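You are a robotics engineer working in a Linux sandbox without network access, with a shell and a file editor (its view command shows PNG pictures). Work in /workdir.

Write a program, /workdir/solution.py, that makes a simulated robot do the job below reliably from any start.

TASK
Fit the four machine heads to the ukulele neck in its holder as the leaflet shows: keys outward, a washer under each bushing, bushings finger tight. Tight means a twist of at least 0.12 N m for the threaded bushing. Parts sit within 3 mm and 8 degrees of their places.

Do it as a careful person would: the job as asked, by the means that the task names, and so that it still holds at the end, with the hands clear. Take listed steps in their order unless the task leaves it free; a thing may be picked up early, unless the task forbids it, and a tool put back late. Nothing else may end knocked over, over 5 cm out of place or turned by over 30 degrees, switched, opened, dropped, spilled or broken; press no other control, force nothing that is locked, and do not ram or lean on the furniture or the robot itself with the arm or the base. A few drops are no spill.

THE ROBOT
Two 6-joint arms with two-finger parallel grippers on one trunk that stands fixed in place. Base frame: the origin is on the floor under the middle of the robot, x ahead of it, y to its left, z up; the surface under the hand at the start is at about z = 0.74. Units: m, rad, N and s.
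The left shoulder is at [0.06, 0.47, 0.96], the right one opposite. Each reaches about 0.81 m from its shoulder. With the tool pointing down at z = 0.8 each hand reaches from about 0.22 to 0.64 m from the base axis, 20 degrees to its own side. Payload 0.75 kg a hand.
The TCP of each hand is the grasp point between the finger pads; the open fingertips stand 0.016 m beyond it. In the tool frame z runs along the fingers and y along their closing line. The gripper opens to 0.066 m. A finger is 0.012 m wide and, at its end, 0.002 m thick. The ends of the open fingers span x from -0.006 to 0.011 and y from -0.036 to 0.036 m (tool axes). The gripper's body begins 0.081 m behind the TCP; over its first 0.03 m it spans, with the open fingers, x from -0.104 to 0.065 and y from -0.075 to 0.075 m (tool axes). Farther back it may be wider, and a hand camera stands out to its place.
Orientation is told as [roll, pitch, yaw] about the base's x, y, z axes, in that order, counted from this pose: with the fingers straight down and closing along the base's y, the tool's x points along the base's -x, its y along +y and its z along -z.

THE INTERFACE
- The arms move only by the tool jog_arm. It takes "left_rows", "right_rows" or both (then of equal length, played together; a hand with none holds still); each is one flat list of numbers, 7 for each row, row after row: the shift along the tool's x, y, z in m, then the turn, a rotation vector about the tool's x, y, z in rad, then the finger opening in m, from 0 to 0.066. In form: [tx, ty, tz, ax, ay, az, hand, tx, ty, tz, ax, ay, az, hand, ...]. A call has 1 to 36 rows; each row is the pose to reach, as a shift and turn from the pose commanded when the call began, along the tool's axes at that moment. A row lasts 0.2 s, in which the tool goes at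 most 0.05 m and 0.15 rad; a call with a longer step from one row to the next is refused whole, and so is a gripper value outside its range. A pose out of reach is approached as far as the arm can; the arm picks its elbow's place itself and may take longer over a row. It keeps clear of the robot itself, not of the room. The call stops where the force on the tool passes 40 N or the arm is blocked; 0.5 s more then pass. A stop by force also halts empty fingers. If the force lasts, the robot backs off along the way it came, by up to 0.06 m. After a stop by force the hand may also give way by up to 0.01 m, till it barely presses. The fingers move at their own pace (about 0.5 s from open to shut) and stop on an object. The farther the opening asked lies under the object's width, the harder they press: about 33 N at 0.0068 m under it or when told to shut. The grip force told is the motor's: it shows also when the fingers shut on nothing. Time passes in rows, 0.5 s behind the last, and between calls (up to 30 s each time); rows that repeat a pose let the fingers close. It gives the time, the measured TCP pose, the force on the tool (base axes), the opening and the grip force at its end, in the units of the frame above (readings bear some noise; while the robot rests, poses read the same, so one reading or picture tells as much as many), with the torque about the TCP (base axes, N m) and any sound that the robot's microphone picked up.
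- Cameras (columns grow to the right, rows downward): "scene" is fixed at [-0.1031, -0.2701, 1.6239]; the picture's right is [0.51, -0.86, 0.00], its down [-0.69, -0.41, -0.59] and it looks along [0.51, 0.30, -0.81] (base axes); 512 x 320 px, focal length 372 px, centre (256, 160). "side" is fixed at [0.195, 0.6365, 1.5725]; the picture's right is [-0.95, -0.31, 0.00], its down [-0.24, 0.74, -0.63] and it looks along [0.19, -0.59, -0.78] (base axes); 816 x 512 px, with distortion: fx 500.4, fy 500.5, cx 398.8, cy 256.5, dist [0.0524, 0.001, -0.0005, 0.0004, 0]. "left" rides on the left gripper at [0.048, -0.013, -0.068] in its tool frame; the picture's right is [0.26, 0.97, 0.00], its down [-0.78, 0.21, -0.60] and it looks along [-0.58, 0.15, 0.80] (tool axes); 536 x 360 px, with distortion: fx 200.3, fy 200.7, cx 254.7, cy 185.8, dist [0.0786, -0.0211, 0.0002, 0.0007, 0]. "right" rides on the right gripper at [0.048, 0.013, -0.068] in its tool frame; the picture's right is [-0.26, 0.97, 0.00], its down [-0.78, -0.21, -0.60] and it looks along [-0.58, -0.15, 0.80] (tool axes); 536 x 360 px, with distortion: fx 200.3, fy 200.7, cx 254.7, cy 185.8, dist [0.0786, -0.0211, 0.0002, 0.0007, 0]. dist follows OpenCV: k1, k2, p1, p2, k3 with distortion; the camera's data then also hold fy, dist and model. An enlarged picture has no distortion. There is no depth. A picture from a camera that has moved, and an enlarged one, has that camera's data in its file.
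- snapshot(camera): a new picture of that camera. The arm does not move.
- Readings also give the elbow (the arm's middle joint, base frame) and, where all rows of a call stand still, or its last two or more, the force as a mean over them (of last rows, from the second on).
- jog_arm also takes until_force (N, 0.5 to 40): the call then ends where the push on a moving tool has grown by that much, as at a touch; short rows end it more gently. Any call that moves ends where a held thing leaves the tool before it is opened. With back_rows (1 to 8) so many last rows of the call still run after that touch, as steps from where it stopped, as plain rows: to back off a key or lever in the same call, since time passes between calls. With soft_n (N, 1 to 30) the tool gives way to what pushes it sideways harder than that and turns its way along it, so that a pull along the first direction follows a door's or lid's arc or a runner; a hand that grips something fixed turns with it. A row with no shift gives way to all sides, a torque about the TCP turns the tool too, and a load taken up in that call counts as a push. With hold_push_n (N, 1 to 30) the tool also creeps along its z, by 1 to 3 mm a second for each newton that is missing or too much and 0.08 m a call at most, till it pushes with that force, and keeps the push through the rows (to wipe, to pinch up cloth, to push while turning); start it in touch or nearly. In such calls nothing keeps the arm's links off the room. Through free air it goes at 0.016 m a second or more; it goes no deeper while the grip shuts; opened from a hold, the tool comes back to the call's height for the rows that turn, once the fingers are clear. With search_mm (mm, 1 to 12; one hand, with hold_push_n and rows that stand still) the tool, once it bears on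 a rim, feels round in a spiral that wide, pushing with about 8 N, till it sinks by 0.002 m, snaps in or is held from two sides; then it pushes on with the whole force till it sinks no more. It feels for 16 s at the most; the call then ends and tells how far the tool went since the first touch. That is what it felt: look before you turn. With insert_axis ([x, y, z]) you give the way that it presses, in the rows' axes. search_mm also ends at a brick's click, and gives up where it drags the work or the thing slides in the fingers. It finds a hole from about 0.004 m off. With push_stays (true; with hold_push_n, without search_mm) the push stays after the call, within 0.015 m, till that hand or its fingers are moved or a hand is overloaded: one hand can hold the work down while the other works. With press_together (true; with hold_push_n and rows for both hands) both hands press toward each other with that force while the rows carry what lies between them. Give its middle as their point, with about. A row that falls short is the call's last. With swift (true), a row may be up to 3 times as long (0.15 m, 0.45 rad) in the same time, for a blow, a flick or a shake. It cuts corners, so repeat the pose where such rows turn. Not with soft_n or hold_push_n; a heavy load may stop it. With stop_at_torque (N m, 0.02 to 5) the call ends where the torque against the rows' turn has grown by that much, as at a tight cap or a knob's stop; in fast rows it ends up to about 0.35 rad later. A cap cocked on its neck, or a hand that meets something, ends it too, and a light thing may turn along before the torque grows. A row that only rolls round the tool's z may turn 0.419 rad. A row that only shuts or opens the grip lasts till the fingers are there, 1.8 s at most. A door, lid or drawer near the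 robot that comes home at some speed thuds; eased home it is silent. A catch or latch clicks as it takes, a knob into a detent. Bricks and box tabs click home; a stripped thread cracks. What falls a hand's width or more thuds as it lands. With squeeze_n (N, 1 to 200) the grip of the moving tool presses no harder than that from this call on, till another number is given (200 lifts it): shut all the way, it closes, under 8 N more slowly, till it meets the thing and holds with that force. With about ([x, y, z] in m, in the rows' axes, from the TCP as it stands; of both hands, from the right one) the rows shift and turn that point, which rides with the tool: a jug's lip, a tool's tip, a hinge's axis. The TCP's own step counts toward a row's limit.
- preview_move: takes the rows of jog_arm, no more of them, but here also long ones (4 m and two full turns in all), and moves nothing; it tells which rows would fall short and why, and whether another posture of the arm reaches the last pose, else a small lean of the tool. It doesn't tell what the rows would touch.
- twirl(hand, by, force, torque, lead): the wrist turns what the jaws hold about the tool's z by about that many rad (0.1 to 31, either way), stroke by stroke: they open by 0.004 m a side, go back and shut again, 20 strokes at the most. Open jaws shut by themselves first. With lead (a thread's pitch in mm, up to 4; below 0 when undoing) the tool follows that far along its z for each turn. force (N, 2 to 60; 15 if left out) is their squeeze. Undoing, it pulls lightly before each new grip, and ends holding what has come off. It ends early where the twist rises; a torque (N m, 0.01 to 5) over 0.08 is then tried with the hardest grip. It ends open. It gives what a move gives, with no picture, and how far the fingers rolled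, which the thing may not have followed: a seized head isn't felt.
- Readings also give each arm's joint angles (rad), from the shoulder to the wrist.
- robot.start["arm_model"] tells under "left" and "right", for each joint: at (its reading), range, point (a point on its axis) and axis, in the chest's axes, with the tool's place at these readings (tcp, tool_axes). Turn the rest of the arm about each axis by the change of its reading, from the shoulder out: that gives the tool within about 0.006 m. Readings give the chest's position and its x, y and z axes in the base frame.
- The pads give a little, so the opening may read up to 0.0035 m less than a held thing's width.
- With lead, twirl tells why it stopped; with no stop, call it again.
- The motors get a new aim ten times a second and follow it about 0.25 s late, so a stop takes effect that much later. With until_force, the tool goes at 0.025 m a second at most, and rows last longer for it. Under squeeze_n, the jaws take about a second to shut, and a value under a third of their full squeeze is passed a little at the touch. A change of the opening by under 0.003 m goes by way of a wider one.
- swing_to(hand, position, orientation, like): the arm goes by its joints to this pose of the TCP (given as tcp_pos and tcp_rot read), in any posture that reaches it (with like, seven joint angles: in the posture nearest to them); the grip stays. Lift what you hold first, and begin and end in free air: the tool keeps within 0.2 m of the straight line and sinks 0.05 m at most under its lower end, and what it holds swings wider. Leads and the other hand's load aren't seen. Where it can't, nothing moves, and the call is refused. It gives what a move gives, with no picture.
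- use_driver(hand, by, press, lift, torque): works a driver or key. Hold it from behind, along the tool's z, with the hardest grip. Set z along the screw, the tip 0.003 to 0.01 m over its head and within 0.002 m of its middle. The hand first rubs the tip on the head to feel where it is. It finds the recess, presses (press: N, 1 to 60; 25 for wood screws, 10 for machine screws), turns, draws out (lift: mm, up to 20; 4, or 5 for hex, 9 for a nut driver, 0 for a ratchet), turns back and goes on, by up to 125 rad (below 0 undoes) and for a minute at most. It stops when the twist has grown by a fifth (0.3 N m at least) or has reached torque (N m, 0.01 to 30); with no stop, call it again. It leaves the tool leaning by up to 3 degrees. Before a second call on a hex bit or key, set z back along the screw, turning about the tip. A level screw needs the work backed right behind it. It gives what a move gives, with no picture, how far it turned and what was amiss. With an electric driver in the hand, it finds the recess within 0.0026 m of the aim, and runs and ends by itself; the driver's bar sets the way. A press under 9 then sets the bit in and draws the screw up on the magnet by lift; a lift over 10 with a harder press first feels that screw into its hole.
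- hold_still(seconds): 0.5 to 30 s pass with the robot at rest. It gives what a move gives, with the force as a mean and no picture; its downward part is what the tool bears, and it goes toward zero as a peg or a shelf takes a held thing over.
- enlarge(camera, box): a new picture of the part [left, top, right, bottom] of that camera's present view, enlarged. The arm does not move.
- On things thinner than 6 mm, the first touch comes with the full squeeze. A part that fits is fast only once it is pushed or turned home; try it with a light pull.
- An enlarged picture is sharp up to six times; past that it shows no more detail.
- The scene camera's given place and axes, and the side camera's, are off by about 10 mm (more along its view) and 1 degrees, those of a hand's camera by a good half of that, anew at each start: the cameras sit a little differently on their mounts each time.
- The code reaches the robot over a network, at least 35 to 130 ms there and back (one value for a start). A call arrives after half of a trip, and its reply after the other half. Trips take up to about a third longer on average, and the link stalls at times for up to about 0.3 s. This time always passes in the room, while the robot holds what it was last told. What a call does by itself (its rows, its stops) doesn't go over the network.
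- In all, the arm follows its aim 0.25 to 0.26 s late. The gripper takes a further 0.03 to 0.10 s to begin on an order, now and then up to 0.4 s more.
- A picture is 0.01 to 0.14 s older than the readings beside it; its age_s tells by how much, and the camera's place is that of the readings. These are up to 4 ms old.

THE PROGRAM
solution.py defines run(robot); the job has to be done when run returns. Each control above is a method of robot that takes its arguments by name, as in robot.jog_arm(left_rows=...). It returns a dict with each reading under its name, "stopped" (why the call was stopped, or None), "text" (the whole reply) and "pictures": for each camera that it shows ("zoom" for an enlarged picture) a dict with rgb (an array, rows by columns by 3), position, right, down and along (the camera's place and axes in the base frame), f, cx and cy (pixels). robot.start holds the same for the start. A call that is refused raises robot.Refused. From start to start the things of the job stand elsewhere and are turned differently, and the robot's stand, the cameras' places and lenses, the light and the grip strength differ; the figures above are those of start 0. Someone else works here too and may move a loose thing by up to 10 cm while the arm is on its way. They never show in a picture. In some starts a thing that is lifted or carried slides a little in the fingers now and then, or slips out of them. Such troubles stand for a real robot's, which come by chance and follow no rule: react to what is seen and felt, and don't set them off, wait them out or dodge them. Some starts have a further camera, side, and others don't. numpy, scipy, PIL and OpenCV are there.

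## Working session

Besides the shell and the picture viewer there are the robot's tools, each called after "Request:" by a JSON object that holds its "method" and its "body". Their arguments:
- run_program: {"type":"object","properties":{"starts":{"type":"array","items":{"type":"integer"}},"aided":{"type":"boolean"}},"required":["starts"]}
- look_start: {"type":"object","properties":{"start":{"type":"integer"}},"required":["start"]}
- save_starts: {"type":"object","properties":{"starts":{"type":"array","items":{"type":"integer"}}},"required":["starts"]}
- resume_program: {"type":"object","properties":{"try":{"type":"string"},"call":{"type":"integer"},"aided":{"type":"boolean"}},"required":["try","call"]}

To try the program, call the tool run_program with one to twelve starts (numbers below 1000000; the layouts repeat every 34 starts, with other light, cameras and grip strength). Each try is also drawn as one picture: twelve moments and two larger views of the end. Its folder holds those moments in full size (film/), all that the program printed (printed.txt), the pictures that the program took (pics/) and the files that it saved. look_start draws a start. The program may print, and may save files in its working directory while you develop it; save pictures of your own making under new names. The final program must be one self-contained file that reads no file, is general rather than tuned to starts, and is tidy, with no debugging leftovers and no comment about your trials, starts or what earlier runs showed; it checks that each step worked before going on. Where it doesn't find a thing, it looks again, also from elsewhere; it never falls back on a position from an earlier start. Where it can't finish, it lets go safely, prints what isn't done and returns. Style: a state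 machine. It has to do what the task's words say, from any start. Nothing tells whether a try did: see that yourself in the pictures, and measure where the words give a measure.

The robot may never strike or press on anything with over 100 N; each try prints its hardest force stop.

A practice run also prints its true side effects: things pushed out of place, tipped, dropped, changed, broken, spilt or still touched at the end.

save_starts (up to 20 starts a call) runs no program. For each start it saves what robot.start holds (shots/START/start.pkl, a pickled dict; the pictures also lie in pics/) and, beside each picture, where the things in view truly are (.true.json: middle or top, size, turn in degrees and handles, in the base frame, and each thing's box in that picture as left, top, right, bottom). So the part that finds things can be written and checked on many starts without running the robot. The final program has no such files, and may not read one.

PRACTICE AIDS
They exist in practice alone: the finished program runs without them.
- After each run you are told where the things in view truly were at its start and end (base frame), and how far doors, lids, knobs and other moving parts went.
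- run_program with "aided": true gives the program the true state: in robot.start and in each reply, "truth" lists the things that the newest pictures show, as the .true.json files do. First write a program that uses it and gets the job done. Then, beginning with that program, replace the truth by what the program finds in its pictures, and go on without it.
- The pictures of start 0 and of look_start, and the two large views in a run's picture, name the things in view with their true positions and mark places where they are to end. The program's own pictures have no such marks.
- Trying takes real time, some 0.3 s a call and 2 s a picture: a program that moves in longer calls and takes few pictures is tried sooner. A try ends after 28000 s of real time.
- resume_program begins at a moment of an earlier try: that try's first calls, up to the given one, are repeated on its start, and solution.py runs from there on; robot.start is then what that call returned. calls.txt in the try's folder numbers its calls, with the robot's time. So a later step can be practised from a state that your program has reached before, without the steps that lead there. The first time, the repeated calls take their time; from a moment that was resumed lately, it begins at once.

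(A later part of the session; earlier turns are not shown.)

```bash
cd /workdir; cat src/p6*.py src/p5*.py
```

```text
# ---------------------------------------------------------------------------------------------
# Parts, and the choice of grasps that gets them to their places
# ---------------------------------------------------------------------------------------------


def grasp(point, yaw, tilt, depth, roll=0.0):
    """The tool pose that has a point between the pads' middles, that far behind their ends."""
    R = attitude(yaw, tilt) @ turn(X * roll)
    return pose(np.array(point) * MM - R @ np.array([3.5, 0, 16 - depth]) * MM, R)


def grasps(holds, yaws, tilts, rolls=(0,)):
    """Tool poses in a part's frame, with their costs. A hold is a point, a depth and a cost; a yaw has a cost too."""
    choices = list(itertools.product(holds, yaws.items(), tilts, rolls))
    return (np.array([grasp(point, yaw * DEG, tilt * DEG, depth, roll * DEG)
                      for (point, depth, _), (yaw, _), tilt, roll in choices]),
            np.array([hold[2] + yaw[1] for hold, yaw, _, _ in choices], float))


def resting(shape, down):
    """The pose of a shape that lies on the origin with that direction of its own downward."""
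    R = swing(unit(down), -Z) if down[2] < 0.99 else turn(X * np.pi)
    return pose(-Z * (shape.corners @ R[2]).min(), R)


class Kind:
    """A sort of loose thing and how it is recognised.

    downs are its directions that may face the table, period is the turn after which it looks the same,
    grain is the fineness of the search for it and least the merit that a fit of it must have.
    outline is the part of its shape that is sought first.
    """

    def __init__(self, name, count, shape, downs, period, grain, least, outline=None):
        self.name, self.count, self.shape, self.outline = name, count, shape, outline or shape
        self.period, self.grain, self.least, self.small = period * DEG, grain * MM, least, shape.size < 0.05
        self.rests = [resting(shape, down) for down in downs]
        step = min((4 if self.small else 2.4) * self.grain / shape.size, 15 * DEG)
        self.lies = [spun(rest, np.arange(0, self.period if abs(rest[2, 2]) > 0.99 else 2 * np.pi, step))
                     for rest in self.rests]

    def fit(self, view, guess):
        """The fit of a thing that lies about there."""
        pixel = norm(carry(guess, self.shape.middle) - view.camera[:3, 3]) / view.f
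        reaches = np.maximum(np.array([3, 2.5, 2, 1.5, 1, 0.7, 0.7]) * self.grain, 2 * pixel) / MM
        fit = Fit([view], self.shape, guess, [3 * self.grain] * 2 + [0.5 * MM, 0.004, 0.004, 0.15], reaches)
        fit.kind, fit.evidence = self, (fit.merit - 0.25) * fit.length
        return fit

    def like(self, M, other):
        """Of the poses that look the same as M, the one most like another."""
        angle = heading(M[:3, :3].T @ other[:3, 0])
        return M @ level((0, 0, 0), angle - wrap(angle, self.period))


class Fitting(Kind):
    """A sort of part: also how it is gripped, and its heights in the holder when seated and when it enters.

    ways are the arguments of grasps(), and keen are those that differ for a part that is hard to get at.
    flats are the headings of the faces that the fingers turn toward themselves as they shut.
    """

    def __init__(self, *looks, width, seat, entry, keen, flats=(), **ways):
        super().__init__(*looks)
        self.width, self.opening, self.narrow = width * MM, min((width + 15) * MM, WIDE), (width + 9) * MM
        self.seat, self.entry = seat * MM, (entry - seat) * MM
        self.flats = [turn(Z * angle * DEG) @ X for angle in flats]
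        self.grasps, self.costs = grasps(**ways)
        self.keen_ways = {**ways, **keen}

    def keen_grasps(self):
        return grasps(**self.keen_ways)


def any_yaw(step):
    return dict.fromkeys(range(0, 360, step), 0)


BOARDS = Kind("washer board", 1, BOARD, [-Z], 360, 2.5, 0.45, Shape(BOARD.solids[:1], step=3))
HEADS = Fitting("machine head", 4, HEAD, [-Z, Y, -Y, -X, (0.668, 0, 0.744)], 360, 1.0, 0.36,
                width=9.9, seat=PLATE, entry=NEST,
                holds=[((0, 0, 36), 8, 0)], yaws=any_yaw(10), tilts=range(-70, 71, 10),
                keen=dict(yaws=any_yaw(5), tilts=range(-70, 71, 2)))
NECKS = Fitting("neck", 1, NECK, [-Z], 360, 2.5, 0.6, Shape(NECK.solids[::2], step=2.5),
                width=48, seat=PLATE + BODY, entry=PLATE + POST, flats=(90, 270),
                holds=[((-157, 0, 15), 9, 0), ((-142, 0, 15), 9, 0.7), ((-172, 0, 15), 9, 0.7)],
                yaws={0: 0, 180: 0}, tilts=range(-30, 31, 5), keen=dict(rolls=np.arange(-11, 12, 2)))
WASHERS = Fitting("washer", 4, WASHER, [-Z], 10, 0.7, 0.6,
                  width=21, seat=PLATE + BODY + HEADSTOCK, entry=PLATE + POST,
                  holds=[((0, 0, 0.8), 2.5, 0), ((0, 0, 0.8), 0.3, 3)], yaws=any_yaw(10), tilts=range(-45, 46, 5),
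                  keen=dict(yaws=any_yaw(5), tilts=range(-50, 51, 2)))
BUSHINGS = Fitting("bushing", 4, BUSHING, [-Z, Z, Y, (0, 0.931, -0.366)], 60, 0.7, 0.42,
                   width=17, seat=PLATE + BODY + HEADSTOCK + WASHER_TOP - BARREL, entry=PLATE + POST,
                   flats=range(30, 360, 60), holds=[((0, 0, 10.2), 4, 0), ((0, 0, 6), 4, 1.5)],
                   yaws={yaw: yaw % 60 / 20 for yaw in range(0, 360, 30)}, tilts=range(-180, 180, 5),
                   keen=dict(holds=[((0, 0, 10.2), 4, 0), ((0, 0, 6), 4, 1.5), ((0, 0, 12), 3, 0.5)],
                             yaws=any_yaw(5), tilts=np.arange(-180, 180, 2.5)))
FITTINGS = HEADS, NECKS, WASHERS, BUSHINGS
# The board is easily taken to lie the other way round, and one fret for another.
MIX_UPS = {BOARDS: spun(np.eye(4), (0, np.pi)), NECKS: [pose(X * shift * MM) for shift in range(-30, 31, 10)]}


class Part:
    """A thing with its pose; once it is fitted, post is the number of its post. A doubtful one was barely seen."""

    def __init__(self, kind, M, post=None):
        self.kind, self.pose, self.post = kind, M, post
        self.tight = self.doubtful = False

    @property
    def body(self):
        return self.kind.shape.solids, self.pose

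    @property
    def middle(self):
        return carry(self.pose, self.kind.shape.middle)


def effort(arm, tools, gaps, terrain, slack=0.0):
    """How awkward each of these tool poses is; infinite where it can't be taken."""
    cost = np.full(tools.shape[:-2], np.inf)
    upright = (tools[..., 2, 2] < -np.cos(56 * DEG + 20 * slack)) & (abs(tools[..., 2, 1]) < np.sin(12 * DEG))
    keys = np.round(tools[upright].reshape(-1, 16) @ np.sqrt(np.arange(16.0) + np.pi), 7)
    _, first, same = np.unique(keys, return_index=True, return_inverse=True)
    tools, costs = tools[upright][first], np.full(len(first), np.inf)
    fit = arm.reaches(tools, 3 * MM - slack) & arm.reaches(shifted(tools, Z * 0.04), 3 * MM - slack)
    for gap in gaps:
        fit[fit] = terrain.hand_room(tools[fit], gap, terrain.fine) > -slack / 2
    tools = tools[fit]
    costs[fit] = ((np.arccos(-tools[:, 2, 2].clip(-1, 1)) / (30 * DEG)) ** 2 + 10 * abs(tools[:, 2, 1])
                  + np.maximum(norm(arm.wrist(shifted(tools, Z * 0.02))) - 0.56, 0) / 0.03
                  + 0.3 * (1 + (tools[:, :3, 0] * unit(arm.wrist(tools))).sum(1))
                  + 1.5 * (terrain.hand_room(tools, max(gaps), terrain.medium) < 0))
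    cost[upright] = costs[same]
    return cost


Move = collections.namedtuple("Move", "cost part arm grip opening goal post", defaults=(None, None))


class Planner:
    """Finds the cheapest next move of a kind of part, on its way to a post.

    Where no grasp suits both ends, the part goes by way of stops, where it is put down and gripped anew.
    """

    def __init__(self, arms, kind, whim):
        self.arms, self.kind, self.grasps = arms, kind, kind.grasps
        self.costs = kind.costs + whim * np.random.default_rng(whim).random((2, len(kind.costs))) / 2
        self.holding = next((arm for arm in arms if arm.part), None)

    def efforts(self, poses, terrain):
        """The effort at each of a part's poses, for each arm and each grasp; the last is the one that is held."""
        poses, gaps = np.array(poses)[:, None], (self.kind.opening, self.kind.width)
        efforts = np.full((len(poses), 2, len(self.grasps) + 1), np.inf)
        for k, arm in enumerate(self.arms):
            efforts[:, k, :-1] = effort(arm, poses @ self.grasps, gaps, terrain) + self.costs[k]
            if arm is self.holding:
                efforts[:, k, -1:] = effort(arm, poses @ inverse(arm.held), gaps, terrain, 6 * MM)
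        return efforts

    def start(self, part, terrain):
        if not self.holding:
            return self.efforts([part.pose], terrain)[0] + 6 * part.doubtful
        efforts = np.full((2, len(self.grasps) + 1), np.inf)
        efforts[self.arms.index(self.holding), -1] = 0
        return efforts

    def best(self, starts, goals, post, onward):
        """The best move of one of the parts to one of the goals, from where the rest of the way costs onward."""
        moves = []
        for part, start in starts.items():
            total = start + onward
            goal, arm, grip = np.unravel_index(total.argmin(), total.shape)
            grip = self.grasps[grip % len(self.grasps)]
            moves.append(Move(total.min(), part, self.arms[arm], grip, self.kind.opening, goals[goal], post))
        return min(moves, key=lambda move: move.cost)

    def detour(self, starts, stops, between, final):
        """The best move to a stop, given the efforts there and at the final goals."""
        onward = final.min(0)
        for _ in range(4):
            by_stop = between + 4 + (between + onward).min((1, 2), keepdims=True)
            onward = np.minimum(onward, by_stop.min(0))
        return self.best(starts, stops, None, by_stop)
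# ---------------------------------------------------------------------------------------------
# The room that the hands move in
# ---------------------------------------------------------------------------------------------


def lattice(solid, step):
    """Points all over a four-sided solid."""
    def between(a, b):
        count = int(np.ceil(norm(b - a).max() / step)) + 1
        return np.linspace(a, b, count)
    layers = between(solid.lower, solid.upper)
    return np.vstack([between(between(a, b), between(d, c)).reshape(-1, 3) for a, b, c, d in layers])


@functools.lru_cache(32)
def hand_points(gap):
    """The fingertips, finely, and the rest of the hand up to the wrist, coarsely."""
    fingers = hand_solids(gap)
    tips = np.vstack([lattice(solid, 5 * MM) for solid in fingers[::2]])
    rest = np.vstack([lattice(solid, 24 * MM) for solid in PALM + fingers[1::2]])
    return tips, rest[rest[:, 2] < -20 * MM]


class Terrain:
    """A height map of what stands on the table."""

    LOW, GRAIN, SIZE = np.array([-0.2, -0.8]), 2 * MM, (600, 800)

    def __init__(self, table, things):
        heights = np.full(self.SIZE, table, np.float32)
        blocks = sorted((carry(M, solid.corners) for solids, M in things for solid in solids),
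                        key=lambda corners: corners[:, 2].max())
        for corners in blocks:
            squares = np.round((corners[:, :2] - self.LOW)[:, ::-1] / self.GRAIN * 16).astype(np.int32)
            cv2.fillConvexPoly(heights, cv2.convexHull(squares), max(table, float(corners[:, 2].max())), shift=4)
        self.table, self.heights = table, heights
        self.fine, self.medium, self.coarse = (
            cv2.dilate(heights, cv2.getStructuringElement(cv2.MORPH_ELLIPSE, (n, n))) for n in (3, 7, 15))

    def above(self, points, heights):
        squares = np.round((points[..., :2] - self.LOW) / self.GRAIN).astype(int)
        squares = np.clip(squares, 0, np.array(self.SIZE) - 1)
        return points[..., 2] - heights[squares[..., 0], squares[..., 1]]

    def room(self, poses, points, heights=None):
        """For each pose, how far it may sink before one of its points meets something."""
        if len(poses) > 200:
            return np.concatenate([self.room(some, points, heights) for some in np.array_split(poses, len(poses) // 100)])
        placed = points @ np.swapaxes(poses[..., :3, :3], -1, -2) + poses[..., None, :3, 3]
        return self.above(placed, self.coarse if heights is None else heights).min(-1)

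    def hand_room(self, tools, gap, heights=None):
        tips, rest = hand_points(round(gap, 3))
        return np.minimum(self.room(tools, tips, heights), self.room(tools, rest, heights) - 6 * MM)


def route(arm, goal, terrain, load=None, margin=12 * MM):
    """Tool poses that lead up, across and down to the goal, no higher than they need be."""
    start, routes = arm.tool, []
    for back in (0.0, 0.08, 0.16):
        line = np.array([start, *arm.line(start, goal, 15 * MM)])
        steps = np.arange(len(line))
        line[:, 0, 3] -= back * np.sin(np.pi * steps / steps[-1])
        for _ in range(3):
            room = terrain.hand_room(line, arm.opening)
            if load is not None:
                room = np.minimum(room, terrain.room(line, load))
            needed = line[:, 2, 3] + np.maximum(margin - room, 0)
            slack = 8 * MM * np.maximum(abs(steps - steps[:, None]) - 2, 0)
            line[:, 2, 3] = np.maximum(line[:, 2, 3], (np.where(room < margin, needed, 0) - slack).max(1))
            line = np.array([arm.within_reach(M) for M in line])
        routes.append((line[:, 2, 3].max() + back / 2 + (not arm.reaches(line, -0.018).all()), line))
        if line[:, 2, 3].max() < max(start[2, 3], goal[2, 3]) + 0.08:
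            break
    line = min(routes, key=lambda pair: pair[0])[1]
    across = [line[0]]
    for M, after in zip(line[1:-1], line[2:]):
        step = six(inverse(across[-1]) @ after)
        if norm(step[:3]) > 0.04 or norm(step[3:]) > 0.115:
            across.append(M)
    return [line[0], *across, line[-1], line[-1], goal]


def vantage(arm, point, distance, yaw, tilt, off=22 * DEG):
    """The tool pose whose camera has the point at that distance, that far off the fingers' line."""
    R, eye = attitude(yaw, tilt), arm.eye[:3, 3]
    sight = unit([-np.sin(off), -eye[1] / 0.12, np.cos(off)])
    return pose(point - R @ (eye + distance * sight), R)


def varied(arm, tools, count):
    """The most central of some tool poses, and then those that differ most, in a handy order."""
    if not len(tools):
        return []
    traits = np.c_[tools[:, :3, 3] * 8, tools[:, :3, 2] * 3, [arm.twist(M) * 0.6 for M in tools]]
    chosen = [norm(traits - traits.mean(0)).argmin()]
    while len(chosen) < min(count, len(tools)):
        chosen.append(norm(traits[:, None] - traits[chosen]).min(1).argmax())
    return list(tools[chosen[:1] + sorted(chosen[1:], key=lambda i: traits[i, -1])])


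class Calibration:
    """Finds both arms' errors and the holder's pose from sightings of the holder and of the fingers."""

    def __init__(self, arms, holder):
        self.arms, self.sightings, self.pads = arms, ([], []), ([], [])
        self.spread = np.r_[0.05, 0.05, 4 * MM, 0.3, Model.SPREAD, Model.SPREAD]
        self.first = np.r_[holder[:3, 3], heading(holder[:, 0]), 0 * self.spread[4:]]
        self.values, self.own = self.first, np.arange(4, len(self.first)).reshape(2, -1)

    @property
    def holder(self):
        return level(self.values[:3], self.values[3])

    def model(self, k, values):
        return Model(self.arms[k].chain, self.arms[k].mount, values[self.own[k]])

    def add(self, arm, view, fit):
        k, axes = self.arms.index(arm), np.kron(np.eye(2), view.camera[:3, :3])
        doubt = np.linalg.inv(axes.T @ fit.information @ axes + np.eye(6))
        doubt += np.diag([0.1 * MM] * 3 + [0.04 * DEG] * 3) ** 2
        whiten = np.linalg.inv(np.linalg.cholesky(doubt))
        self.sightings[k].append((arm.q.copy(), inverse(view.camera) @ fit.pose, whiten))
        self.improve()

    def add_fingers(self, arm, views):
        """Fits the open fingers in the arm's views, which all show them from the same place."""
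        for view in views:
            view.camera, view.blockers = arm.eye, []
        fit = Fit(views, Shape(hand_solids(arm.gap)[::2], step=0.7), np.eye(4), [2 * MM] * 3 + [0.2 * DEG] * 3,
                  [3, 3, 2.5, 2, 1.5, 1, 0.7, 0.5, 0.4])
        log('fingers', round(fit.quality, 2), round(fit.length, 2), (carry(fit.pose, PAD) - PAD) * 1000)  #dev
        if fit.quality > 0.35:
            self.pads[self.arms.index(arm)].append(carry(inverse(arm.eye) @ fit.pose, PAD))
            self.improve()

    def misses(self, k, values):
        model, holder, misses = self.model(k, values), level(values[:3], values[3]), []
        for q, seen, whiten in self.sightings[k]:
            expected = inverse(model.forward(q)[0] @ model.eye) @ holder
            misses.append(whiten @ np.r_[(expected - seen)[:3, 3], turn_vector(expected[:3, :3] @ seen[:3, :3].T)])
        misses += [np.r_[(carry(model.eye, pad) - PAD) / (0.1 * MM), 0, 0, 0] for pad in self.pads[k]]
        return np.reshape(misses, (-1, 6))

    def improve(self):
        for wary in (False, False, True):
            self.step(wary)
        for k, arm in enumerate(self.arms):
            arm.model = self.model(k, self.values)

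    def step(self, wary):
        """One step of least squares; a wary one gives little weight to sightings that don't agree."""
        H = np.diag(1 / self.spread ** 2)
        g = H @ (self.values - self.first)
        for k in range(2):
            misses = self.misses(k, self.values)
            J = np.zeros((misses.size, len(H)))
            for i in (0, 1, 2, 3, *self.own[k]):
                J[:, i] = (self.misses(k, self.values + 1e-6 * np.eye(len(H))[i]) - misses).ravel() / 1e-6
            weighted = J.T / np.repeat(1 + wary * (misses ** 2).sum(1) / 36, 6)
            H, g = H + weighted @ J, g + weighted @ misses.ravel()
        self.values = self.values - np.linalg.solve(H, g)
```

```bash
cd /workdir; cat src/p3*.py src/p2b*.py
```

```text
# ---------------------------------------------------------------------------------------------
# Vision
# ---------------------------------------------------------------------------------------------


def camera_pose(picture):
    return squared(picture["position"], [picture["right"], picture["down"], picture["along"]])


def sample(image, pixels):
    pixels = pixels.astype(np.float32)
    return cv2.remap(image, pixels[..., 0], pixels[..., 1], cv2.INTER_LINEAR, borderMode=cv2.BORDER_REPLICATE)


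def slopes(image):
    return [cv2.Sobel(image, -1, *order, scale=1 / 8) for order in ((1, 0), (0, 1))]


class View:
    """An undistorted picture with its camera's pose and the things that stand in its way."""

    def __init__(self, picture, camera, blockers=()):
        self.rgb, self.f, self.camera = picture["rgb"], picture["f"], camera
        self.centre = np.array([picture["cx"], picture["cy"]]) - 0.5
        self.size = np.array(self.rgb.shape[1::-1])
        self.blockers, self.cache = list(blockers), {}

    def image(self, blur):
        return cv2.GaussianBlur(np.log(self.rgb.astype(np.float32) + 12), (0, 0), blur)

    def gradient(self, blur):
        """The slopes of the log colours, scaled to a step's height, and the level of their noise."""
        if blur not in self.cache:
            field = np.dstack(slopes(self.image(blur))) * np.float32(2.5 * np.hypot(blur, 0.7))
            self.cache = {blur: (field, np.quantile(norm(field[::5, ::5]), 0.35))}
        return self.cache[blur]

    def hidden(self, points):
        hidden = np.zeros(len(points), bool)
        for solids, M in self.blockers:
            hidden |= hidden_by(solids, carry(inverse(M), points), carry(inverse(M), self.camera[:3, 3]))
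        return hidden

    def pixels(self, points):
        P = carry(inverse(self.camera), points)
        return self.f * P[..., :2] / np.maximum(P[..., 2:], 1e-4) + self.centre

    def shows(self, points, border=4):
        pixels = self.pixels(points)
        return ((pixels > border) & (pixels < self.size - border)).all(-1) & ~self.hidden(points)

    def grey(self, shape, M):
        """Whether a shape's upper faces look like metal there, and not like wood."""
        points = carry(M, np.vstack([0.85 * solid.upper + 0.15 * solid.upper.mean(0) for solid in shape.solids]))
        colours = np.log(sample(self.rgb, self.pixels(points)[None])[0] + 12.0)
        return np.median(colours[:, 0] - colours[:, 2]) < 0.48

    def edges(self, shape, M, reach):
        """For each seen point of a shape: its Jacobian, the way to the nearest edge, a weight."""
        index = shape.seen(carry(inverse(M), self.camera[:3, 3]))
        index = index[self.shows(carry(M, shape.points[index]))]
        if len(index) < 4:
            return np.zeros((0, 6)), np.zeros(0), np.zeros(0), np.zeros(0)
        points = carry(M, shape.points[index])
        pixels = self.pixels(points)
        along = unit(self.pixels(points + 1e-4 * shape.tangents[index] @ M[:3, :3].T) - pixels)
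        across = along[:, ::-1] * [1, -1]
        scale = carry(inverse(self.camera), points)[:, 2] / self.f
        wide = max(reach / np.median(scale), 1.5)
        field, noise = self.gradient(1.0 if wide < 7 else 1.8)
        steps = np.linspace(-1, 1, 2 * int(min(2 * wide, 16)) + 3) * (wide + 0.5)
        line = pixels[:, None] + across[:, None] * steps[:, None]
        slope = sum(sample(field, line + along[:, None] * k) for k in (-2, 0, 2)).reshape(*line.shape, 3) / 3
        strength = norm(np.einsum("nkdc,nd->nkc", slope, across))
        skew = norm(np.einsum("nkdc,nd->nkc", slope, along))
        floor = 0.012 + 1.2 * noise
        peaks = (strength > np.roll(strength, 1, 1)) & (strength >= np.roll(strength, -1, 1))
        merit = peaks * (skew < 0.45 * strength) * np.clip(strength / floor - 1, 0, None)
        merit = (merit / (merit + 2))[:, 1:-1]
        rows = np.arange(len(index))
        best = (merit * np.exp(-(steps[1:-1] / wide) ** 2)).argmax(1)
        a, b, c = (strength[rows, best + k] for k in range(3))
        offset = steps[best + 1] + (steps[1] - steps[0]) * np.clip((a - c) / np.minimum(a - 2 * b + c, -1e-9) / 2, -1, 1)
        normal = np.c_[across, -(across * (pixels - self.centre)).sum(1) / self.f] @ self.camera[:3, :3].T
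        return (np.c_[normal, np.cross(points - M[:3, 3], normal)], offset * scale,
                np.minimum(3 * merit[rows, best], 1), shape.lengths[index])


class Fit:
    """A shape's pose, refined on the edges in some views.

    spread says how far the first guess may be off, along and about the given axes; reaches say, in
    millimetres, how far the edges are sought in each round. quality is the share of them that match.
    """

    def __init__(self, views, shape, guess, spread, reaches, axes=np.eye(3)):
        both = np.kron(np.eye(2), axes)
        prior = both @ np.diag(1 / np.square(spread)) @ both.T
        M = guess
        for reach in np.array(reaches) * MM:
            J, offset, found, length = map(np.concatenate, zip(*(view.edges(shape, M, reach) for view in views)))
            off = np.r_[M[:3, 3] - guess[:3, 3], turn_vector(M[:3, :3] @ guess[:3, :3].T)]
            step = np.zeros(6)
            for width in (0.8, 0.55, 0.4, 0.3):
                miss = (offset - J @ step) / (width * reach)
                weight = found * length / (1 + miss ** 2) ** 2 / (4 * MM * (0.3 * reach) ** 2)
                self.information = J.T * weight @ J
                step = np.linalg.solve(self.information + prior, J.T @ (weight * offset) - prior @ off)
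            M = pose(M[:3, 3] + step[:3], turn(step[3:]) @ M[:3, :3])
        self.pose, self.length = M, length.sum()
        matched = found * length * (abs(offset - J @ step) < 0.5 * reach)
        self.quality = matched.sum() / (self.length + 1e-9)
        # The merit also counts the quality among the edges of the direction that matches worst.
        shares = (J[:, :3] @ views[0].camera[:3, :2] @ ring(1, corners=16)[:8].T) ** 4
        self.merit = (self.quality + (matched @ shares / (length @ shares + 1e-9)).min()) / 2


def best_fit(view, shape, guesses, enough, *options):
    """The best fit from some first guesses; it stops at one whose merit is enough."""
    fits = []
    for guess in guesses:
        fits.append(Fit([view], shape, guess, *options))
        if fits[-1].merit > enough:
            break
    return max(fits, key=lambda fit: fit.merit)


class Plan:
    """A view's edges, sorted by direction, on a level grid of squares at some height."""

    CELL = 20

    def __init__(self, view, low, high, z, grain, pad=90):
        self.view, self.low, self.z, self.grain, self.pad = view, np.array(low), z, grain, pad
        self.counts = np.ceil((np.array(high) - low) / grain).astype(int)
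        grid = np.dstack(np.meshgrid(*(np.arange(-self.pad, n + self.pad) for n in self.counts)))
        points = np.dstack([grid * grain + low, np.full(grid.shape[:2], z)])
        coarse = points[2::4, 2::4]
        self.open = view.shows(coarse.reshape(-1, 3), 1).reshape(coarse.shape[:2]).astype(np.uint8)
        self.open = cv2.resize(self.open, None, fx=4, fy=4, interpolation=cv2.INTER_NEAREST)
        self.open = cv2.erode(np.pad(self.open, (0, 4))[:grid.shape[0], :grid.shape[1]], np.ones((5, 5)))
        if not self.open.any():
            self.maps, self.busy = np.zeros((8, *self.open.shape), np.int8), self.open
            return
        fine = view.f * grain / np.median(norm(points[self.open > 0] - view.camera[:3, 3]))
        image = cv2.GaussianBlur(sample(view.image(max(0.5, 0.45 * fine)), view.pixels(points)), (0, 0), 0.6)
        gx, gy = slopes(image)
        angle = np.arctan2(2 * (gx * gy).sum(2), (gx * gx - gy * gy).sum(2)) / 2
        strength, step = np.sqrt((gx * gx + gy * gy).sum(2)), np.dstack([np.cos(angle), np.sin(angle)])
        ahead, behind = (sample(strength, grid + self.pad + step * k) for k in (1, -1))
        sharp = strength - np.minimum(*(sample(strength, grid + self.pad + step * k) for k in (2.5, -2.5)))
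        floor = 0.004 + np.quantile(strength[self.open > 0], 0.35)
        edge = (strength >= np.maximum(ahead, behind)) * self.open * np.clip(sharp / floor / 2.5 - 0.3, 0, 1)
        maps = []
        for k in range(8):
            near = np.clip(1.7 - abs(wrap(angle - k * np.pi / 8, np.pi)) / (np.pi / 12), 0, 1)
            maps.append(cv2.GaussianBlur(cv2.dilate((edge * near).astype(np.float32), np.ones((3, 3))), (0, 0), 0.8))
        maps = np.array(maps)
        self.maps = np.round(100 * (maps - 0.7 * maps.mean(0) - 0.3 * np.roll(maps, 4, 0))).astype(np.int8)
        self.busy = cv2.blur(edge.astype(np.float32), (21, 21))

    def cast(self, points):
        """The squares in which the camera sees these points."""
        eye = self.view.camera[:3, 3]
        flat = eye[:2] + (points[..., :2] - eye[:2]) * (eye[2] - self.z) / np.maximum(eye[2] - points[..., 2:], 0.01)
        return (flat - self.low) / self.grain + self.pad

    def trace(self, shape, M, shifts=0):
        """The squares and the directions of a shape's seen edges."""
        index = shape.sketch((self.view.camera[:3, 3] - M[:3, 3]) @ M[:3, :3])
        points = carry(M, shape.points[index]) + shifts
        squares = self.cast(points)
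        along = self.cast(points + 1e-4 * shape.tangents[index] @ M[:3, :3].T) - squares
        bins = np.round(np.arctan2(along[..., 1], along[..., 0]) * 8 / np.pi + 4).astype(int) % 8
        return np.round(squares).astype(int), bins

    def best(self, shape, rests, shifts):
        """The best match of a tall shape, whose looks change too much from place to place for a scan."""
        matches = []
        for rest in rests:
            squares, bins = self.trace(shape, rest, shifts[:, None])
            squares = np.clip(squares, 0, np.array(self.maps.shape[:0:-1]) - 1)
            scores = self.maps[bins, squares[..., 1], squares[..., 0]].mean(1) / 65
            matches.append((scores.max(), shifted(rest, shifts[scores.argmax()])))
        return max(matches, key=lambda match: match[0])

    def scan(self, shape, rests, least):
        """Each cell's best match, as (score, pose); rests are the poses to try round the origin."""
        matches = []
        windows = np.lib.stride_tricks.sliding_window_view(self.maps, (2 * self.CELL,) * 2, (1, 2))
        limit = np.array(windows.shape[2:0:-1]) - 1
        for cell in itertools.product(*(range(0, n, 2 * self.CELL) for n in self.counts)):
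            x, y = np.array(cell) + self.pad
            region = np.s_[y:y + 2 * self.CELL, x:x + 2 * self.CELL]
            if shape.size < self.CELL * 2 * self.grain and (self.busy[region] * self.open[region]).max() < 0.025:
                continue
            middle = np.r_[(np.array(cell) + self.CELL) * self.grain + self.low, 0]
            best = least, None
            for rest in rests:
                M = shifted(rest, middle)
                squares, bins = self.trace(shape, M)
                corner = np.clip(squares - self.CELL, 0, limit)
                # The edges along the main direction and those across it have to match both.
                waves = np.exp(0.25j * np.pi * bins)
                along = (waves * waves.sum().conj()).real > 0
                scores = np.minimum(*(windows[bins[group], corner[group, 1], corner[group, 0]].sum(0, dtype=np.int16)
                                      / np.float32(65 * group.sum() + 1) for group in (along, ~along)))
                row, column = divmod(scores.argmax(), 2 * self.CELL)
                score = float(scores[row, column])
                if score > best[0]:
                    best = score, shifted(M, np.array([column - self.CELL, row - self.CELL, 0]) * self.grain)
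            if best[1] is not None:
                matches.append(best)
        return sorted(matches, key=lambda match: -match[0])


def spun(rest, yaws):
    return [level((0, 0, 0), yaw) @ rest for yaw in yaws]


# Each thing's origin lies on its underside; the holder's and the neck's amid the four posts.
POSTS = np.array([(27, 23), (27, -23), (-27, 23), (-27, -23)], float)
RIDGES = np.array([(x, -25) for x in (-67.5, -22.5, 22.5, 67.5)])
PLATE, NEST, BODY, POST, HEADSTOCK, WASHER_TOP, BARREL, HEX = 18.0, 24.0, 16.0, 50.0, 14.0, 1.6, 7.0, 13.5
UPPER = ("upper",)


def holder_shape():
    pockets = [prism(oblong(15.36, 12.38, post), PLATE, NEST) for post in POSTS]
    return Shape([prism(oblong(52, 40.5), PLATE, NEST, pockets), prism(box(-70.3, 74.5, -79.5, 79.5), 0, PLATE, rims=UPPER)],
                 [drawn(at(ring(11.8, post * [1, 60.25 / 23]), PLATE)) for post in POSTS]
                 + [drawn(at([(-72, y), (-130, y)], PLATE), False) for y in (-45, 45)], step=2.5)


def tail_shape():
    cheeks = [prism(box(-375, -335, *edges), PLATE, 44, rims=UPPER) for edges in ((-39.5, -32), (32, 39.5))]
    return Shape([prism(box(-385, -70.3, -45, 45), 0, PLATE, rims=UPPER),
                  prism(box(-375, -335, -32, 32), PLATE, PLATE + BODY, rims=UPPER), *cheeks], step=3)


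def head_shape():
    """The key points along x."""
    stem = [at(ring(2.1, (0, 10.3), 12), x)[:, [2, 0, 1]] for x in (11.7, 26.6)]
    key = mirrored([(26.6, 3.7), (36.1, 11.5), (43.3, 9.8), (45.3, 6.4)])
    return Shape([prism(oblong(11.7, 14.7, radius=4.4), 0, BODY), prism(ring(5.7), BODY, 23.5, rims=UPPER),
                  prism(ring(4.95), 23.5, 40, rims=()), prism(ring(4.95), 46.5, 48, rims=()),
                  prism(ring(4.95), 48, POST, top=ring(3.8), rims=UPPER), Solid(*stem, rims=()),
                  prism(key, 8.7, 12.8)], step=1.2)


def neck_shape():
    outline = mirrored([(-71, 23), (-63.8, 25.8), (-49.7, 38.7), (0, 37.8), (46, 40.3), (55.2, 39), (68.1, 6)])
    frets = -78 - 520 * (1 - 2 ** (-np.arange(1, 15) / 12))
    return Shape([prism(outline, 0, HEADSTOCK, [prism(ring(7.05, post), 0, HEADSTOCK) for post in POSTS], UPPER),
                  prism(mirrored([(-377.5, 26.4), (-78, 22)]), 0, 24.9, rims=UPPER),
                  prism(box(-78, -74, -22, 22), 21, 27.6, rims=UPPER)],
                 [drawn(at([(x + side, -21), (x + side, 21)], 25.6), False) for x in frets for side in (-0.9, 0.9)],
                 step=2.5)


def board_shape():
    return Shape([prism(oblong(90, 55), 0, 10, rims=UPPER)]
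                 + [prism(oblong(3.75, 20, ridge), 10, 18, rims=UPPER) for ridge in RIDGES]
                 + [prism(ring(4, (x, 28), 16), 10, 18, rims=UPPER) for x, _ in RIDGES], step=3)


def bushing_shape():
    """The hexagon's corners lie on x, so its flats face y."""
    return Shape([prism(ring(9.82, corners=6), BARREL, HEX, [prism(ring(5.2), BARREL, HEX, rims=UPPER)]),
                  prism(ring(5.75), 0, BARREL, [prism(ring(5.2), 0, BARREL, rims=("lower",))])], step=0.8)


def leaflet_shape():
    """The lower half of the leaning card with its print, from the middle of its foot; it leans along y."""
    lines = [[(-211, 140), (-211, 0), (211, 0), (211, 140)], [(-202, 139.5), (202, 139.5)],
             *([(x, 7), (x, 139.5)] for x in (-101, 51)),
             [(152, 52), (57, 52), (57, 79), (152, 79), (152, 89), (196, 89), (196, 40), (152, 40)]]
    return Shape([], [drawn(at(line, 0) @ turn(X * 60 * DEG).T, False) for line in lines], step=6)


HOLDER, TAIL, HEAD, NECK = holder_shape(), tail_shape(), head_shape(), neck_shape()
BOARD, BUSHING, LEAFLET = board_shape(), bushing_shape(), leaflet_shape()
LEAFLET_STEPS = [prism(box(-215, 215, y - 3, 195), 0, (y + 8) * np.tan(60 * DEG)) for y in range(0, 150, 8)]
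POST_TOP = Shape([prism(ring(4.95), 32, 40, rims=()), *HEAD.solids[3:5]], step=0.6)
WASHER = Shape([prism(ring(10.5, corners=40), 0, WASHER_TOP, [prism(ring(6.47, corners=40), 0, WASHER_TOP)])])


def hand_solids(gap):
    """Each finger's tip and root, in the tool frame."""
    solids = []
    for side in (-1, 1):
        def section(x0, x1, y0, y1, z):
            return at(box(x0, x1, *sorted(side * (gap / MM / 2 + np.array([y0, y1])))), z)
        knuckle = section(-12.2, 14.7, 2.9, 15.6, -15)
        solids += [Solid(knuckle, section(-1.4, 8.5, 0, 1.7, 16)), Solid(section(-37, 30, 3, 42, -75), knuckle)]
    return solids


# The point between the pads' ends that hovering steers, in the tool frame.
PAD = np.array([3.5, 0, 12]) * MM
# The gripper's rail, its two cameras and the wrist, in the tool frame.
PALM = [prism(box(-27, 22, -75, 75), -103, -75), prism(box(25, 67, -25, 25), -100, -64),
        prism(box(-112, -30, -30, 30), -142, -93), prism(oblong(40, 40), -250, -103)]
# The platform that carries the arms, in the base frame.
PLATFORM = [prism(box(-200, 178, -800, 800), 0, 830)]
```

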